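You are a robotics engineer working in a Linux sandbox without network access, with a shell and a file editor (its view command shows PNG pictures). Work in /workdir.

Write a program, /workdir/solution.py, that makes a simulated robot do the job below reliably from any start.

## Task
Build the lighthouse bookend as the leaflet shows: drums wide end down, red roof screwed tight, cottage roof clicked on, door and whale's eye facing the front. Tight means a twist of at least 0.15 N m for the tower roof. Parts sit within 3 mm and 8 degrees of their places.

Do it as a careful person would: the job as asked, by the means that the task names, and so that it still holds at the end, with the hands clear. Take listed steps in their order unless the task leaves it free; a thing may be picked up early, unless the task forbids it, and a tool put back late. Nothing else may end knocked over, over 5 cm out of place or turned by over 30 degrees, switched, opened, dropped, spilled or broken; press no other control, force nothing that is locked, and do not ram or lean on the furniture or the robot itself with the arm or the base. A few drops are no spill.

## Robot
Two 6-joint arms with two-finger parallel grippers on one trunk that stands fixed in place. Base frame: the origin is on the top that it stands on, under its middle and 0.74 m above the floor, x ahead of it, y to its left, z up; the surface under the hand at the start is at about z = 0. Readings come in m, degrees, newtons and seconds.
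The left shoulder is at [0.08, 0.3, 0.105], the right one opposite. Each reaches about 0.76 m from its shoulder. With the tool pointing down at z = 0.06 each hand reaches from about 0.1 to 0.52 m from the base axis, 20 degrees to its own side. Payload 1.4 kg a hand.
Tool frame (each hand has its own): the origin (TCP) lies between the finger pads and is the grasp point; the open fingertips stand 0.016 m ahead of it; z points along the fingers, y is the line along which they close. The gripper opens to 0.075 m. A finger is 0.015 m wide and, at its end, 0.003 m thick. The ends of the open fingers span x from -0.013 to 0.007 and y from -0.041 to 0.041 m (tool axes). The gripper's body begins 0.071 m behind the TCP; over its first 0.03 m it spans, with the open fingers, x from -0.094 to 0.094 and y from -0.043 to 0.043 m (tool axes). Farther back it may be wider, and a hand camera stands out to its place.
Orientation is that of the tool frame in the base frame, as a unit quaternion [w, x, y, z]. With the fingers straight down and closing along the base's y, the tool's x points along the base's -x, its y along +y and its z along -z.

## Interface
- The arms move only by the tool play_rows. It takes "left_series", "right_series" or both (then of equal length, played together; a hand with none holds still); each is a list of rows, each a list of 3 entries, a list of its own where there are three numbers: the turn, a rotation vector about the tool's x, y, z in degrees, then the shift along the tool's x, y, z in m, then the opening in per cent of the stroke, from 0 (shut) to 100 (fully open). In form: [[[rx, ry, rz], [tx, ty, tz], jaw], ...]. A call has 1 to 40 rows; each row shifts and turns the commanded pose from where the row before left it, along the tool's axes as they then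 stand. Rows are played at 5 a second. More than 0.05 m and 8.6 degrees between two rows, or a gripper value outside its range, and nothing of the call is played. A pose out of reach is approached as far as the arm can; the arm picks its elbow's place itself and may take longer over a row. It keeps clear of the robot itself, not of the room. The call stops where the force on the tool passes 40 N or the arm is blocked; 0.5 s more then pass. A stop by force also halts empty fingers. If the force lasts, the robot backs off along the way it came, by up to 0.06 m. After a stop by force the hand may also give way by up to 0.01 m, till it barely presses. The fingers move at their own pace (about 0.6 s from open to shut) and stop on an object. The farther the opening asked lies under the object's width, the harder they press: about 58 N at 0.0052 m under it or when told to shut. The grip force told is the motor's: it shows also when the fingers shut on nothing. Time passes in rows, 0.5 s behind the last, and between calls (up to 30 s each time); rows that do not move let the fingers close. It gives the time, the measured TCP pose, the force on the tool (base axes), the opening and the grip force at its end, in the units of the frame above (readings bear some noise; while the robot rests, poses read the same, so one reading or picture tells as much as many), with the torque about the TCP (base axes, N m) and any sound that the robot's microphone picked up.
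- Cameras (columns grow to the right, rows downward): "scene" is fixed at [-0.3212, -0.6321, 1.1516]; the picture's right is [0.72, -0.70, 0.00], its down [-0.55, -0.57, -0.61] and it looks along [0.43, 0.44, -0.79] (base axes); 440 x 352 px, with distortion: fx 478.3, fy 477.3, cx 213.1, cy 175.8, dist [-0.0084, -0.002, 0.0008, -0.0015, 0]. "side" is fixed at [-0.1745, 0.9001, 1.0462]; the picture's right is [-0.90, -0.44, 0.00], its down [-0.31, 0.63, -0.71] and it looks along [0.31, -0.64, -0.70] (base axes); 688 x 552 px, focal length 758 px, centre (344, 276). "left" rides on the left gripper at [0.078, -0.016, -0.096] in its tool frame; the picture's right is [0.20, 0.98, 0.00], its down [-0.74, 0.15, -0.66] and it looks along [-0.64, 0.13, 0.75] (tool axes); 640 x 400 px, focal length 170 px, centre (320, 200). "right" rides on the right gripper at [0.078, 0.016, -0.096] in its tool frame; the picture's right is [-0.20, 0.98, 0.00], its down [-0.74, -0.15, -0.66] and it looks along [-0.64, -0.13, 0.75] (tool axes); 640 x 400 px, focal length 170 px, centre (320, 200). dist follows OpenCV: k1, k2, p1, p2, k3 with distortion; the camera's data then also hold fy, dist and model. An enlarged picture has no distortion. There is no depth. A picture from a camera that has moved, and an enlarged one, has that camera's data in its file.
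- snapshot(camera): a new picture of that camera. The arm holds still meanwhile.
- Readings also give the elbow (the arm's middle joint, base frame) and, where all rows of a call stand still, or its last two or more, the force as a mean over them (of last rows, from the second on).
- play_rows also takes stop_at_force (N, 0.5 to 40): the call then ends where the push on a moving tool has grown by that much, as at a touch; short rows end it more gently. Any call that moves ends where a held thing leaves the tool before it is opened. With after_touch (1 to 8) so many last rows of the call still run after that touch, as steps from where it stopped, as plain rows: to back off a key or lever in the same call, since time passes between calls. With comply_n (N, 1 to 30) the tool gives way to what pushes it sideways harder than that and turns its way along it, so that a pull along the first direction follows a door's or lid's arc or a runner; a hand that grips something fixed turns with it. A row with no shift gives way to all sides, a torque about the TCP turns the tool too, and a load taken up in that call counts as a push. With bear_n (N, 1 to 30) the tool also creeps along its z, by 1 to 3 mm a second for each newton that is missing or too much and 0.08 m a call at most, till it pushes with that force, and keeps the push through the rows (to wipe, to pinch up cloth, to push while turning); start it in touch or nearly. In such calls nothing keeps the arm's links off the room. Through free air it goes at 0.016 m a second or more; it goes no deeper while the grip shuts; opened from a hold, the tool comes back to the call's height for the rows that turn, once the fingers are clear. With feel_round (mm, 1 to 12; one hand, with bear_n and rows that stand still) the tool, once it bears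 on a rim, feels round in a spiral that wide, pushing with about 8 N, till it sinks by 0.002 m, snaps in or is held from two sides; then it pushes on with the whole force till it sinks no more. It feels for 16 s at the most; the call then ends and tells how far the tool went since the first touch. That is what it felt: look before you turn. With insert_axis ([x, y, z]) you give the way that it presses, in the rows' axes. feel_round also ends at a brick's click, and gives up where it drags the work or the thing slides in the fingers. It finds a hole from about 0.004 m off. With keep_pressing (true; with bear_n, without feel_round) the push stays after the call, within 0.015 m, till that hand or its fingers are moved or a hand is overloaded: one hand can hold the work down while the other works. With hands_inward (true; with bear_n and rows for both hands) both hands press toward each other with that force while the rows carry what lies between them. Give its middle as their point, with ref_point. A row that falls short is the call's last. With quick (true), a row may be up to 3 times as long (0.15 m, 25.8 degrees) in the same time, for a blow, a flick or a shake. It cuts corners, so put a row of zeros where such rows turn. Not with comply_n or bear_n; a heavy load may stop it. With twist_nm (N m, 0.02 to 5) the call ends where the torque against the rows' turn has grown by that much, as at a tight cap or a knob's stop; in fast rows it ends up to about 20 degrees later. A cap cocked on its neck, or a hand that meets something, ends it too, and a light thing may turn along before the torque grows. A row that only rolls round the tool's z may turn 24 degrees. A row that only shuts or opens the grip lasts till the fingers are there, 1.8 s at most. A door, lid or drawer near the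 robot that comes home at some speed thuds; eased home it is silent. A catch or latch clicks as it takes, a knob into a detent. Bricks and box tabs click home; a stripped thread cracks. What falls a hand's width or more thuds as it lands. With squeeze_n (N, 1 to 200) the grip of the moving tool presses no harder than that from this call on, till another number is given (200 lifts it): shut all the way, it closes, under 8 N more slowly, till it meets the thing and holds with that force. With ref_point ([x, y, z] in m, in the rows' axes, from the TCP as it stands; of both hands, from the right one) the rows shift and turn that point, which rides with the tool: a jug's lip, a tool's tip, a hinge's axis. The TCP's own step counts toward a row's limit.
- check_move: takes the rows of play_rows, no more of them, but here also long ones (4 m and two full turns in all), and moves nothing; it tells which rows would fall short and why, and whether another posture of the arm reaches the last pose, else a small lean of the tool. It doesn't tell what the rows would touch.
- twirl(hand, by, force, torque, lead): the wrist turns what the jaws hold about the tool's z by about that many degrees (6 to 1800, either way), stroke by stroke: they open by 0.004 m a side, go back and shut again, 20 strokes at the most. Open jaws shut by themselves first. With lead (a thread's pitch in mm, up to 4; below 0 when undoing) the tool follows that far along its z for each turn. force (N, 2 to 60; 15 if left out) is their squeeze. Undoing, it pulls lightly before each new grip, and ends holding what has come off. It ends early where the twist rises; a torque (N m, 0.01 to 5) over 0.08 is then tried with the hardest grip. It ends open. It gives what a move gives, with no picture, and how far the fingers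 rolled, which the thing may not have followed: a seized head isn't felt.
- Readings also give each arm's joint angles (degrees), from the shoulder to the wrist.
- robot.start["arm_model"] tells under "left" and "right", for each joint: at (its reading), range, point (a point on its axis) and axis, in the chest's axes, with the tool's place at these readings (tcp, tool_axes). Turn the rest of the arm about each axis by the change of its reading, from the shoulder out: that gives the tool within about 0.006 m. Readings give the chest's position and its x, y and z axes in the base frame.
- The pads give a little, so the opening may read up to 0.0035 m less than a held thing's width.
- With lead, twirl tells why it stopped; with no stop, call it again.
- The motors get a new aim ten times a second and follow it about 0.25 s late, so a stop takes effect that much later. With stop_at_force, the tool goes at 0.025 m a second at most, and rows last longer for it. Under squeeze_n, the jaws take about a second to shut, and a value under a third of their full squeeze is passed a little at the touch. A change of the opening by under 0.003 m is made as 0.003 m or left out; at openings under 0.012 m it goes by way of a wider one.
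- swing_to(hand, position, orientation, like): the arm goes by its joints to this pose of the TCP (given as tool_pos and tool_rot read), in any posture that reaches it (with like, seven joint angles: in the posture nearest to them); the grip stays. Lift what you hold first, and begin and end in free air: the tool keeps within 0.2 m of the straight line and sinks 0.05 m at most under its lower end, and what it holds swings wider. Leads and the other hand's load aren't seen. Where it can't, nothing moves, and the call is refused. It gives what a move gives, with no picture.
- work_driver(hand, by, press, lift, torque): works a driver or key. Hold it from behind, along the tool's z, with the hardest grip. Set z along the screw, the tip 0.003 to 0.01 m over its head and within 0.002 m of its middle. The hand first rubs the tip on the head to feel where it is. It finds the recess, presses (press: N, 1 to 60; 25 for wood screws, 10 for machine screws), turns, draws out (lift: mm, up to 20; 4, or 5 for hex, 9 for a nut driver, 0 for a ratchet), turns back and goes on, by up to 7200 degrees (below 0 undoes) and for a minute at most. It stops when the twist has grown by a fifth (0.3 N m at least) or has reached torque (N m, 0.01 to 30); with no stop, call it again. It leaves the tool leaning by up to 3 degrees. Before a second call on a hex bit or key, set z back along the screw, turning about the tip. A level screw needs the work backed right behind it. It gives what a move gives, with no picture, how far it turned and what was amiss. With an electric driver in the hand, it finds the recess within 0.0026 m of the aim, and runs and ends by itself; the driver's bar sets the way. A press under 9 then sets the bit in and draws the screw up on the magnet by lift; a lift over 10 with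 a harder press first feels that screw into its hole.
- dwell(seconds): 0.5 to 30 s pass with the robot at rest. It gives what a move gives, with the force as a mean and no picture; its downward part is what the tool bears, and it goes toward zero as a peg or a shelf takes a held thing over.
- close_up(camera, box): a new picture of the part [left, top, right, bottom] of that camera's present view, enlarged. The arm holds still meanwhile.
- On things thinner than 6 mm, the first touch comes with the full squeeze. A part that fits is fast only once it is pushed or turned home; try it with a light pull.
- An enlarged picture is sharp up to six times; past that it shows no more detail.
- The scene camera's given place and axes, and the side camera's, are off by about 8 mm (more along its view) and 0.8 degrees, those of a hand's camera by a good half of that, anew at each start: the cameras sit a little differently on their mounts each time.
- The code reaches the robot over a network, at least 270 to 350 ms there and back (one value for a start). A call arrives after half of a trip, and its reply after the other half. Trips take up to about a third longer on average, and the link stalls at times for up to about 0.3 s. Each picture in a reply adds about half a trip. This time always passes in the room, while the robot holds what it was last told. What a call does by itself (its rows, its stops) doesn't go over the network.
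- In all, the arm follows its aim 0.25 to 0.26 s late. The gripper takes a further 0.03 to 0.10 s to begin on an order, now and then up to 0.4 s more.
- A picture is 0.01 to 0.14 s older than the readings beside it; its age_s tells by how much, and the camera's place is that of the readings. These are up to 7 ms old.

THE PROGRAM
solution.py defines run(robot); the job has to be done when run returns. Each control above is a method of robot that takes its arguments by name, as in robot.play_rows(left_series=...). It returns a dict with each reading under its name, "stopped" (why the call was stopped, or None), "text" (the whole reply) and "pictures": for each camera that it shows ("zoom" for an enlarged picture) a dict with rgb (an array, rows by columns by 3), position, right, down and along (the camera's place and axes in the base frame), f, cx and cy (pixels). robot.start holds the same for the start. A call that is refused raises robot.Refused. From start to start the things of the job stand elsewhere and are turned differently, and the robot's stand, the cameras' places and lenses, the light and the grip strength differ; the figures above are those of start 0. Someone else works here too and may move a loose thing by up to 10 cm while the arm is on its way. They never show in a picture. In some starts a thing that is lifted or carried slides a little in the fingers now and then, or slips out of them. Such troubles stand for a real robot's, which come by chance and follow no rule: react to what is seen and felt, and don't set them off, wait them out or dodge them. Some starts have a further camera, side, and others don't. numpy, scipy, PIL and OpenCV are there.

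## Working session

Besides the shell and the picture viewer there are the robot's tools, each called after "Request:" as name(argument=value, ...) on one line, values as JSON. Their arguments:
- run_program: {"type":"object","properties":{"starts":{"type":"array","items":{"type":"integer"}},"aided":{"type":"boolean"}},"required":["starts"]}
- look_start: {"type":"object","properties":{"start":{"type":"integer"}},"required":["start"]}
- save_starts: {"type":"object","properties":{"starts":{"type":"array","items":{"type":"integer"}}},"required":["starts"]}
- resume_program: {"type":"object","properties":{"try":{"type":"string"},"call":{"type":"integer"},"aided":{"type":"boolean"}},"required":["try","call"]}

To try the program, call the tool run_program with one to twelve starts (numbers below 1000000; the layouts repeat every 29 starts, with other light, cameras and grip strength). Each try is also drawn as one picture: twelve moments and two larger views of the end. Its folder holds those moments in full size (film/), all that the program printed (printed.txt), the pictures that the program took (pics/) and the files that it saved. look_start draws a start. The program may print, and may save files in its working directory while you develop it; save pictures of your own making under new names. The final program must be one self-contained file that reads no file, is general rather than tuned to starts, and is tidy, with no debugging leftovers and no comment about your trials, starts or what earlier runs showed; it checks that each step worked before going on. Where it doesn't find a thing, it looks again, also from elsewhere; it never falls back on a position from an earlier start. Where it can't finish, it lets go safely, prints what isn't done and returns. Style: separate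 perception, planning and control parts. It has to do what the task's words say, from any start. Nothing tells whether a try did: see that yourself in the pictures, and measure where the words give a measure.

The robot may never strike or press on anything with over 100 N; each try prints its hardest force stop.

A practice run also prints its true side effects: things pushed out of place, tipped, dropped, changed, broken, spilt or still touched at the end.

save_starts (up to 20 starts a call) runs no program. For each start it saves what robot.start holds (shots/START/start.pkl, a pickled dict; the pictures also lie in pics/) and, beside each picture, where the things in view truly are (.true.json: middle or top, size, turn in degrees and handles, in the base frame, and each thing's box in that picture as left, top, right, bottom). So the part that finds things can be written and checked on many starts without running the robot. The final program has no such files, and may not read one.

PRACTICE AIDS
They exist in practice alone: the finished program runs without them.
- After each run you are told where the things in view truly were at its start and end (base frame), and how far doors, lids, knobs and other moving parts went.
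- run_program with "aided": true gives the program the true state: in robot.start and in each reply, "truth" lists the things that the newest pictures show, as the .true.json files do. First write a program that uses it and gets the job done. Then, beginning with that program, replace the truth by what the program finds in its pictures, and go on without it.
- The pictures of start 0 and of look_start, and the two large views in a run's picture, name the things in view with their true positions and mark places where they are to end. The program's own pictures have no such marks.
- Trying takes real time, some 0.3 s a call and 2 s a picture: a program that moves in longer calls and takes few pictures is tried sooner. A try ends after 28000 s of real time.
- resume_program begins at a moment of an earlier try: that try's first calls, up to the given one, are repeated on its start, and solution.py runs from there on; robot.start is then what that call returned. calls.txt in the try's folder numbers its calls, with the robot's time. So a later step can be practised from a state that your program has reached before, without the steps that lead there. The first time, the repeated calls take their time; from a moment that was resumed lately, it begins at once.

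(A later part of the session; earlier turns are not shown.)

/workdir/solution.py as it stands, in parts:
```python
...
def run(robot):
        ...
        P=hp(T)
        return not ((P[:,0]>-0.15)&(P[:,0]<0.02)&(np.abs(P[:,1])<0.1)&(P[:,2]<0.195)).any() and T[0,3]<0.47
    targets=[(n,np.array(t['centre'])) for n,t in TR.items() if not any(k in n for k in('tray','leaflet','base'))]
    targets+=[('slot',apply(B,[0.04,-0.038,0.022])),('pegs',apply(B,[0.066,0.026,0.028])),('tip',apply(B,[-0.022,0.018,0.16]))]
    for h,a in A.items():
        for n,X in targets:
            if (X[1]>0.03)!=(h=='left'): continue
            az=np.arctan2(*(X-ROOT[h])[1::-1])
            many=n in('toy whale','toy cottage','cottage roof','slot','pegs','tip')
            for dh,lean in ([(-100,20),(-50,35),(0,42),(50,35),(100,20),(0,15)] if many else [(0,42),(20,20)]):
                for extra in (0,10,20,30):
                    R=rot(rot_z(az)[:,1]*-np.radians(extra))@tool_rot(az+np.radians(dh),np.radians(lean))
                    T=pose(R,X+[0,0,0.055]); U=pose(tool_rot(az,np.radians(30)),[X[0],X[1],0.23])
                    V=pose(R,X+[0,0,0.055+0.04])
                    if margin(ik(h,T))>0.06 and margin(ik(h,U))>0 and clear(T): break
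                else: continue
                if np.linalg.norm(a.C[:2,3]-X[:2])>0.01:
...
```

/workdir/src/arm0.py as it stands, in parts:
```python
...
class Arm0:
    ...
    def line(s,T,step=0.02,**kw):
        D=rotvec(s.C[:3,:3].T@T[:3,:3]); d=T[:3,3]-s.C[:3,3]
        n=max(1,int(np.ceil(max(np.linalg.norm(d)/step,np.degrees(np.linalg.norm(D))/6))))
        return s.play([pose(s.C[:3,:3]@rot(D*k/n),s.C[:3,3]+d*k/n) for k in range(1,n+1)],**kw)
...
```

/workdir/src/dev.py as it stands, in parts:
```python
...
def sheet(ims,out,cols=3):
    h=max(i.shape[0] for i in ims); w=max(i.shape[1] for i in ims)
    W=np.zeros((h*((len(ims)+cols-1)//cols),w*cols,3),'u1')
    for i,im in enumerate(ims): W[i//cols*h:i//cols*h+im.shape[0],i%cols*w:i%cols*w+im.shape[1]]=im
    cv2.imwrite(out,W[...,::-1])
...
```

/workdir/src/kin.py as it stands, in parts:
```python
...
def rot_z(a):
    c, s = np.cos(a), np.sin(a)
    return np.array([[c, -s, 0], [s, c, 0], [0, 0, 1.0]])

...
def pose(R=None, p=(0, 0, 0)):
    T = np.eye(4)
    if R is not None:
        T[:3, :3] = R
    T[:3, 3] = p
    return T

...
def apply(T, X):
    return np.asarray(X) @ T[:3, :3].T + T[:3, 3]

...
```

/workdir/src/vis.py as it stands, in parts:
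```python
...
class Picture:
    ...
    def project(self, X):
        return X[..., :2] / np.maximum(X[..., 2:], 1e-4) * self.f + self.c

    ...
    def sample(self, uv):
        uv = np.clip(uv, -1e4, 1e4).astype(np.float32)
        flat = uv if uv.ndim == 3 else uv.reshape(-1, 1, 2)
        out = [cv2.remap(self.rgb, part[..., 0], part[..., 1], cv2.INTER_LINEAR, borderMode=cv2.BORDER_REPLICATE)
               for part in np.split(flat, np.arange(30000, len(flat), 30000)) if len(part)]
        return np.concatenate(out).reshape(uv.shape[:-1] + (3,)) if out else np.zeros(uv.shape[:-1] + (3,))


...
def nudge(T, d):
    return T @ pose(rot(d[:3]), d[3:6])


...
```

View /workdir/tmp/a.png

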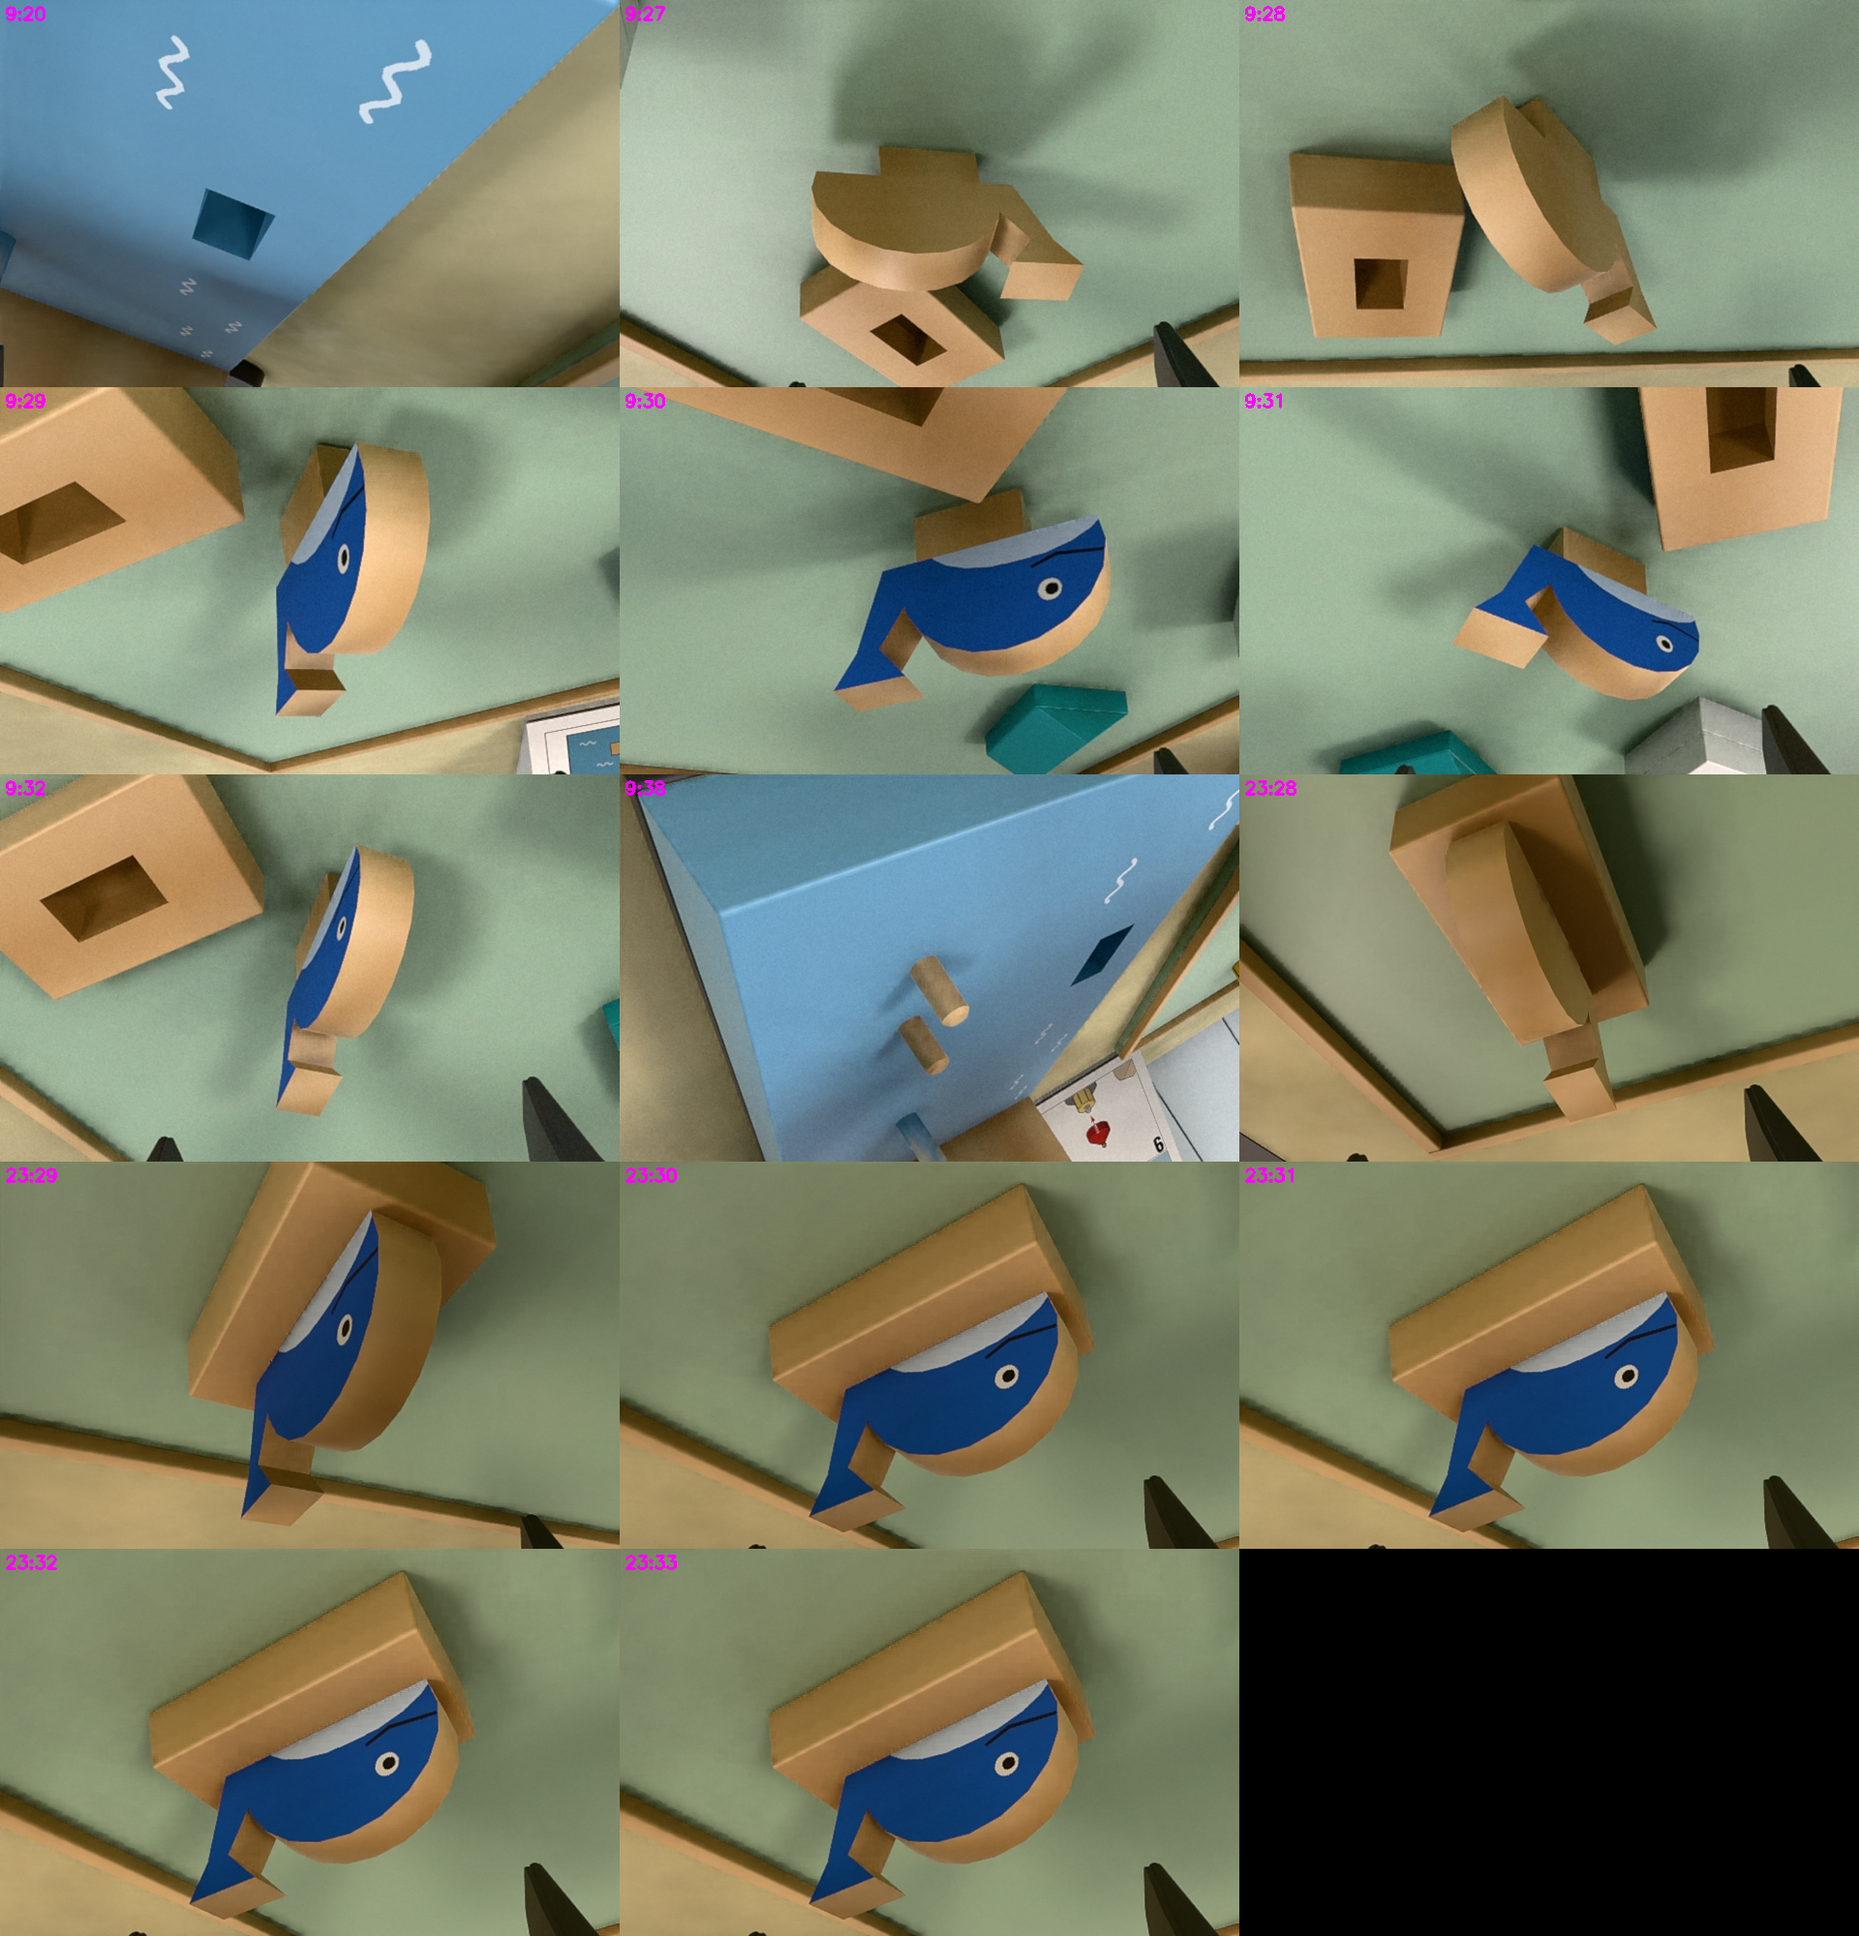

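```bash
cd /workdir; python3 - <<'EOF'
import sys; sys.path.insert(0,'src')
from dev import *
from scipy.optimize import least_squares
TR,log=pickle.load(open('runs/009_start9/views.pkl','rb'))
obs={30:((640,400),{'A':(1112,526),'B':(894,578),'C':(915,616),'D':(891,657),'E':(915,684),'F':(845,698),'G':(867,661),"E'":(934,706),"F'":(867,719),'T':(1033,495),'U':(926,524),'Y':(1064,596)}),
31:((1280,400),{'A':(1716,629),'B':(1552,551),'C':(1571,593),'D':(1544,609),'E':(1567,642),'F':(1493,615),'G':(1521,598),"E'":(1543,677),"F'":(1471,651),'U':(1583,533),'T':(1665,572),'Y':(1685,652)}),
27:((640,0),{"A'":(826,173),"B'":(1024,187),"C'":(1012,215),"D'":(1041,242),"E'":(1024,265),"F'":(1097,268),"G'":(1067,243),'E':(1012,302),'F':(1081,304),"T'":(891,148),"U'":(988,155)}),
29:((0,400),{'A':(361,448),"A'":(427,458),'B':(280,595),'F':(279,724),"F'":(324,725),'E':(301,698),"E'":(350,699),'D':(288,677),"D'":(336,678),'T':(322,450),'Y':(347,565)})}
w=TR['toy whale']; W=pose(rot_z(np.radians(w['yaw'])),w['centre'][:2]+[0.018])
pics={k:Picture(log[k]['zoom']) for k in obs}
N='ABCDEFGY'
def P(x,n):
    s=1 if "'" in n else -1
    if n[0] in 'TU': return [x[24]*(1 if n[0]=='U' else -1),s*x[25],x[26]]
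    i=N.index(n[0]); return [x[28+2*i],s*x[27],x[29+2*i]*(i>1)]
def res(x):
    o=[]
    for i,(k,(off,ob)) in enumerate(obs.items()):
        T=nudge(inv(pics[k].given)@W,x[6*i:6*i+6])
        for n,uv in ob.items(): o+=list(pics[k].project(apply(T,P(x,n)))-((np.array(uv)+.5)/0.9802-.5-off))
    return np.r_[o,(x[38]-x[28]-0.061)*1e5,x[:24]*np.tile([5,5,5,10,10,10],4)]
x=np.r_[np.zeros(24),.011,.005,-.012,.006,-.025,0,.022,0,.02,.008,.026,.015,.022,.024,.036,.024,.03,.015,-.015,.012]
s=least_squares(res,x);x=s.x;print(s.fun[:-25].std())
for n in N+'T': print(n,np.array(P(x,n))*1000)
ims=[]
for i,k in enumerate(list(obs)[:3]):
    T=nudge(inv(pics[k].given)@W,x[6*i:6*i+6]); print(np.degrees(x[6*i:6*i+3]),x[6*i+3:6*i+6]*1000)
    a,b=np.meshgrid(np.arange(-.035,.045,1e-4),np.arange(.03,-.015,-1e-4))
    im=pics[k].sample(pics[k].project(apply(T,np.stack([a,a*0+x[27]*(1 if k==27 else -1),b],-1)))).astype('u1')
    for g in range(-30,45,5): cv2.line(im,((g+35)*10,0),((g+35)*10,449),(255,0,0),1); cv2.putText(im,str(g),((g+35)*10+2,440),0,.4,(255,0,0))
    for g in range(-10,30,5): cv2.line(im,(0,(30-g)*10),(799,(30-g)*10),(255,0,0),1); cv2.putText(im,str(g),(2,(30-g)*10-2),0,.4,(255,0,0))
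    ims.append(im)
sheet(ims[:2],'tmp/a.png',2)
ims=[]
for s,ii in ((9,[0,3,7,8,10,16,18,23,24,34,35,41]),(23,[])):
    for i in ii:
        im=log[i]['zoom']['rgb'].copy(); cv2.putText(im,f'{s}:{i}',(5,20),0,0.6,(255,0,255),2); ims.append(im)
sheet(ims,'tmp/b.png',3)
EOF
```

```text
0.6774667664608386
A [-27.86  -6.05   0.  ]
B [20.26 -6.05  0.  ]
C [15.49 -6.05 10.66]
D [21.65 -6.05 19.12]
E [16.13 -6.05 26.48]
F [33.14 -6.05 26.69]
G [27.42 -6.05 18.93]
Y [-16.55  -6.05  13.74]
T [-12.2   -6.04 -11.56]
[-1.21  3.55 -0.39] [-7.68 12.77 -3.21]
[-1.33  3.8   1.28] [-16.2    5.33  -1.57]
[-2.69  0.68  2.48] [  2.15 -10.14  -2.64]
```

View /workdir/tmp/a.png

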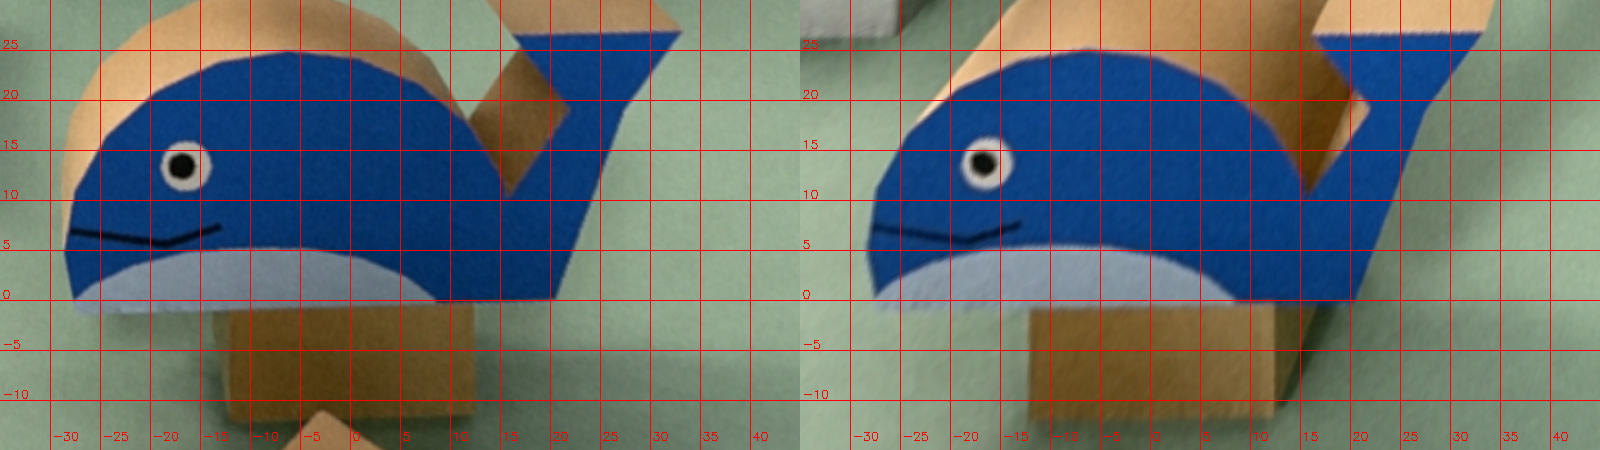

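View /workdir/tmp/b.png

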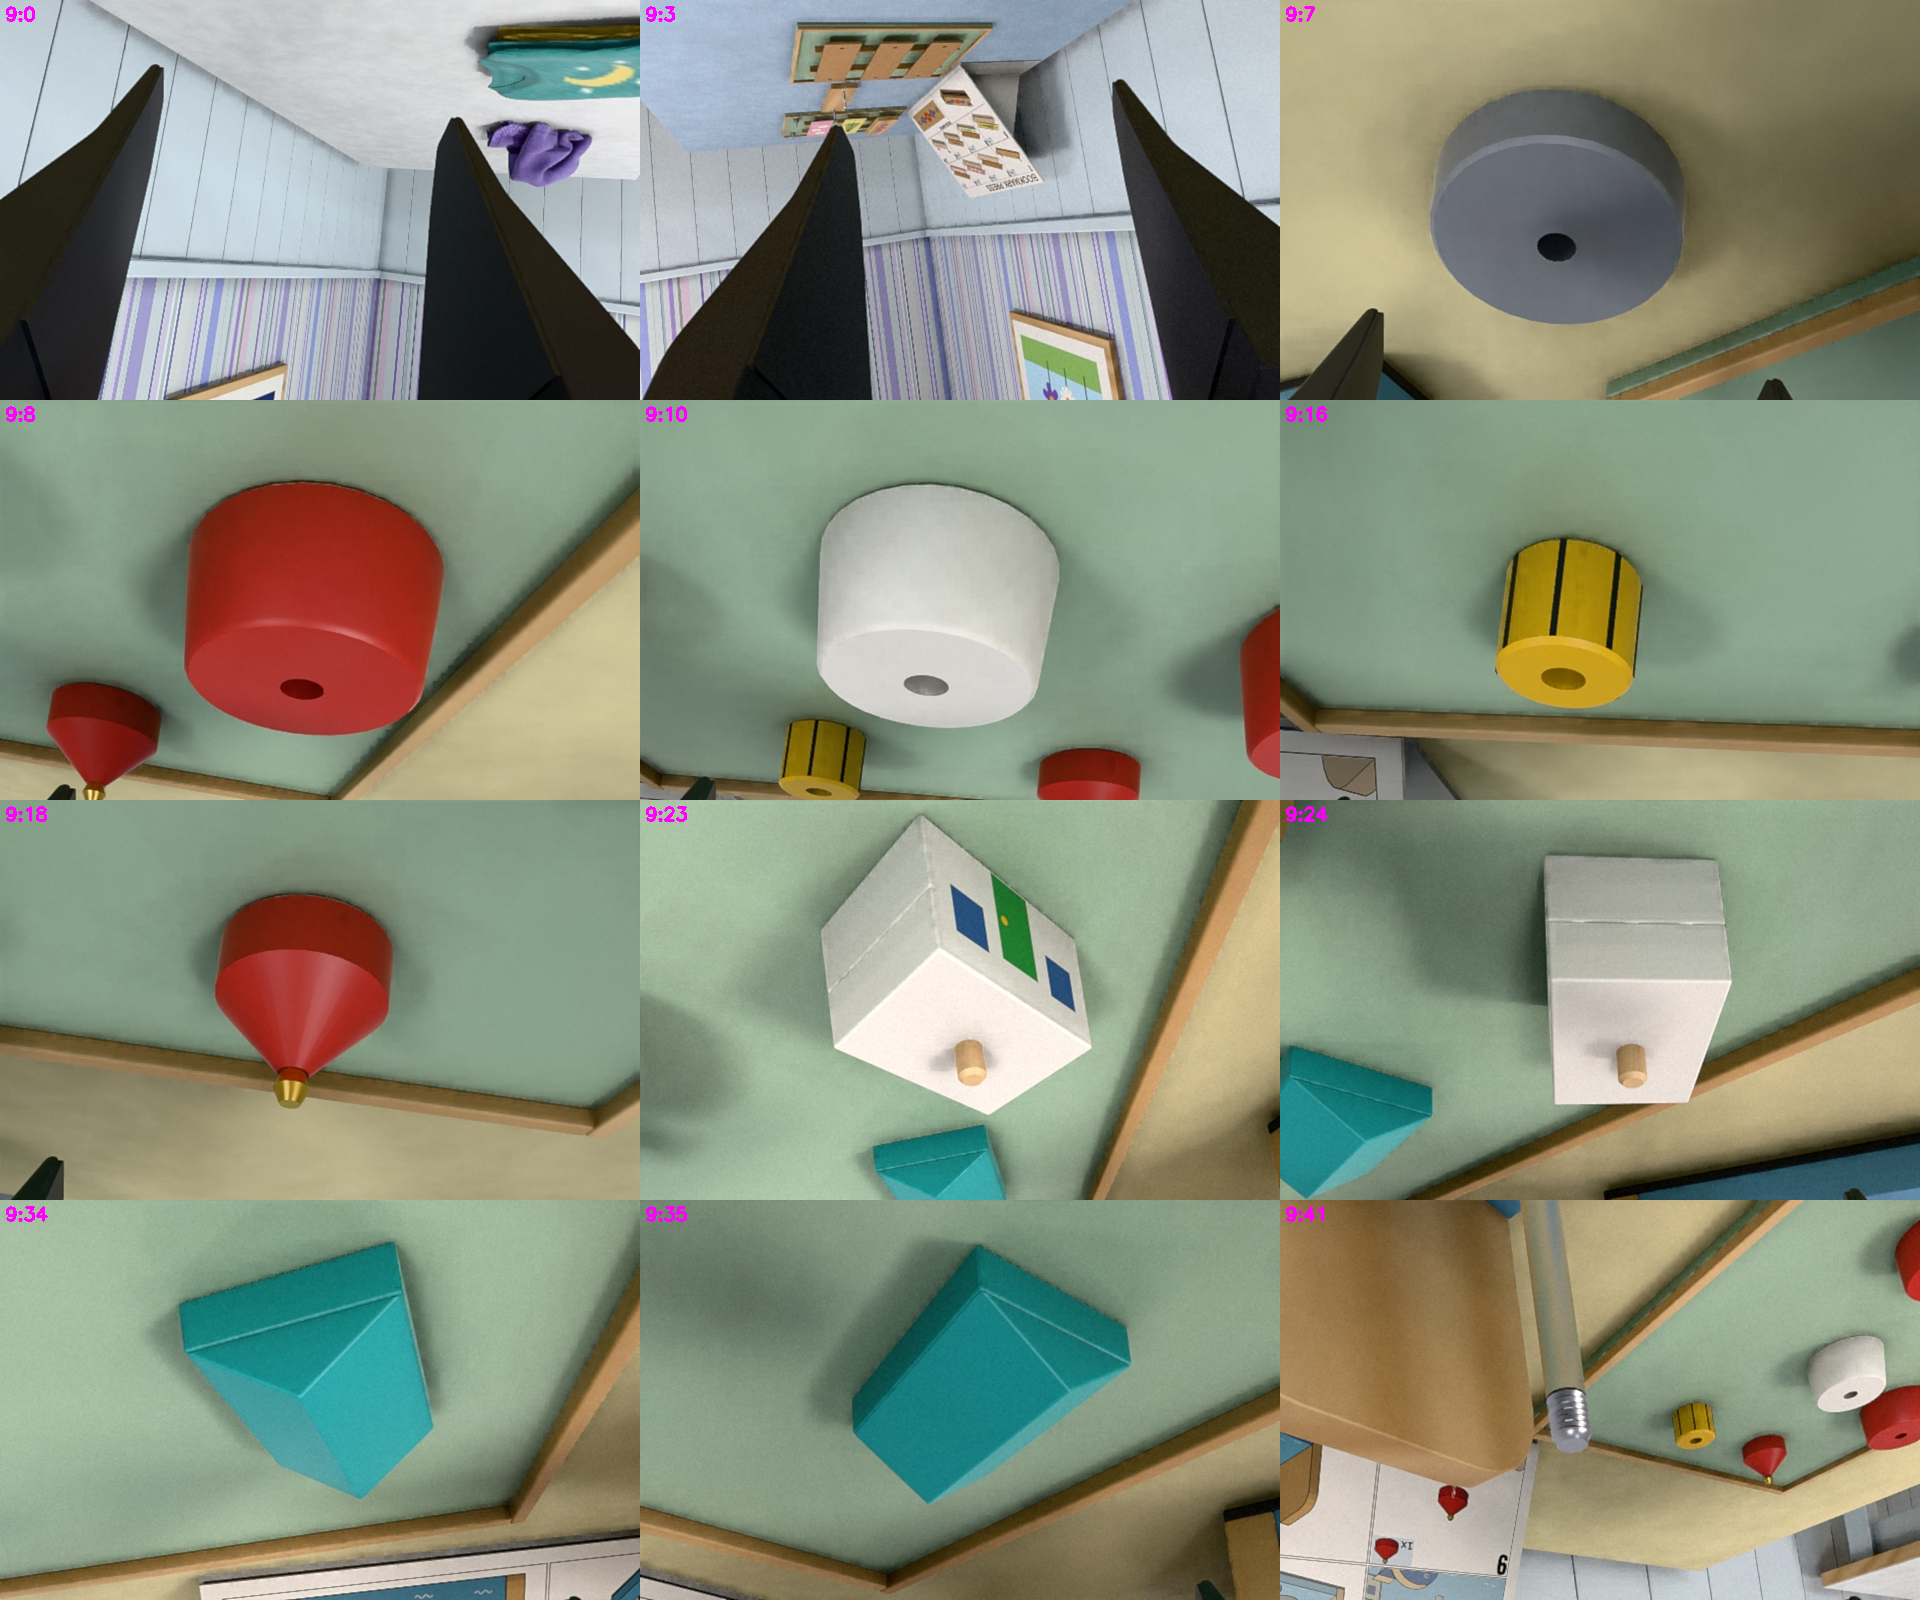

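```bash
cd /workdir; ls; wc -l src/*.py; cat src/kin.py
```

```text
cal_arm.py
cal_arm2.py
cal_base.py
mont.py
pics
runs
shots
solution.py
src
start0
tmp
   35 src/arm0.py
   46 src/dev.py
  100 src/kin.py
  235 src/vis.py
  416 total
import numpy as np
from scipy.spatial.transform import Rotation

UP = np.array([0.0, 0.0, 1.0])

def unit(v):
    v = np.asarray(v, float)
    return v / np.linalg.norm(v, axis=-1, keepdims=True)

def rot(vec):
    return Rotation.from_rotvec(vec).as_matrix()

def rotvec(R):
    return Rotation.from_matrix(R).as_rotvec()

def rot_z(a):
    c, s = np.cos(a), np.sin(a)
    return np.array([[c, -s, 0], [s, c, 0], [0, 0, 1.0]])

def rot_y(a):
    c, s = np.cos(a), np.sin(a)
    return np.array([[c, 0, s], [0, 1.0, 0], [-s, 0, c]])

def rot_x(a):
    c, s = np.cos(a), np.sin(a)
    return np.array([[1.0, 0, 0], [0, c, -s], [0, s, c]])

def pose(R=None, p=(0, 0, 0)):
    T = np.eye(4)
    if R is not None:
        T[:3, :3] = R
    T[:3, 3] = p
    return T

def inv(T):
    return pose(T[:3, :3].T, -T[:3, :3].T @ T[:3, 3])

def apply(T, X):
    return np.asarray(X) @ T[:3, :3].T + T[:3, 3]

def from_quat(q):
    return Rotation.from_quat([q[1], q[2], q[3], q[0]]).as_matrix()

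def to_quat(R):
    x, y, z, w = Rotation.from_matrix(R).as_quat()
    return [float(w), float(x), float(y), float(z)]

def tool_rot(heading, lean):
    """Fingers down, leaning by `lean` towards `heading`, the camera on the far side from it."""
    return rot_z(heading) @ rot_y(np.pi - lean)

# canonical joints: yaw (ccw), shoulder, elbow, pitch, wrist yaw, roll  (rad)
L1, L2, L3, L4, OFF = 0.264, np.hypot(0.245, 0.06), 0.074, 0.1663, 0.044
A2 = np.arctan2(0.06, 0.245)
ROOT = {'left': np.array([0.06, 0.3, 0.105]), 'right': np.array([0.06, -0.3, 0.105])}
TOOL0 = rot_y(np.pi / 2)

def to_canon(hand, j):
    s = -1 if hand == 'left' else 1
    return np.radians([s * j[0], j[1], j[3] - 90, j[4], -s * (j[5] - 90), s * j[6]])

def from_canon(hand, q):
    s = -1 if hand == 'left' else 1
    d = np.degrees(q)
    return [s * d[0], d[1], 0.0, d[2] + 90, d[3], 90 - s * d[4], s * d[5]]

LO = np.radians([-148, -88, -88, -88, -88, -118])
HI = np.radians([148, 118, 85, 88, 88, 118])

def chain(hand, q):
    R = rot_z(q[0]); p1 = ROOT[hand] + R @ [0.02, 0, 0]
    R = R @ rot_y(q[1]); p2 = p1 + R @ [0, 0, L1]
    R = R @ rot_y(q[2]); p3 = p2 + R @ [0.245, 0, 0.06]
    R = R @ rot_y(q[3]); p4 = p3 + R @ [L3, 0, 0]
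    R = R @ rot_z(q[4]) @ rot_x(q[5])
    return [p1, p2, p3, p4], pose(R @ TOOL0, p4 + R @ [L4, 0, -OFF])

def fk(hand, q):
    return chain(hand, q)[1]

def ik(hand, T):
    R = T[:3, :3] @ TOOL0.T
    w = T[:3, 3] - R @ [L4, 0, -OFF] - ROOT[hand]
    q0 = np.arctan2(w[1], w[0])
    M = rot_z(-q0) @ R
    q4 = np.arcsin(np.clip(M[1, 0], -1, 1))
    pitch = np.arctan2(-M[2, 0], M[0, 0])
    q5 = np.arctan2(-M[1, 2], M[1, 1])
    r = np.hypot(w[0], w[1]) - 0.02 - L3 * np.cos(pitch)
    z = w[2] + L3 * np.sin(pitch)
    c = (r * r + z * z - L1 * L1 - L2 * L2) / (2 * L1 * L2)
    if abs(c) > 1:
        return None
    bend = np.arccos(c)
    q1 = np.arctan2(r, z) - np.arctan2(L2 * np.sin(bend), L1 + L2 * np.cos(bend))
    q2 = bend - (np.pi / 2 - A2)
    return np.array([q0, q1, q2, pitch - q1 - q2, q4, q5])

def margin(q):
    return -1.0 if q is None else float(np.min(np.minimum(q - LO, HI - q)))
```

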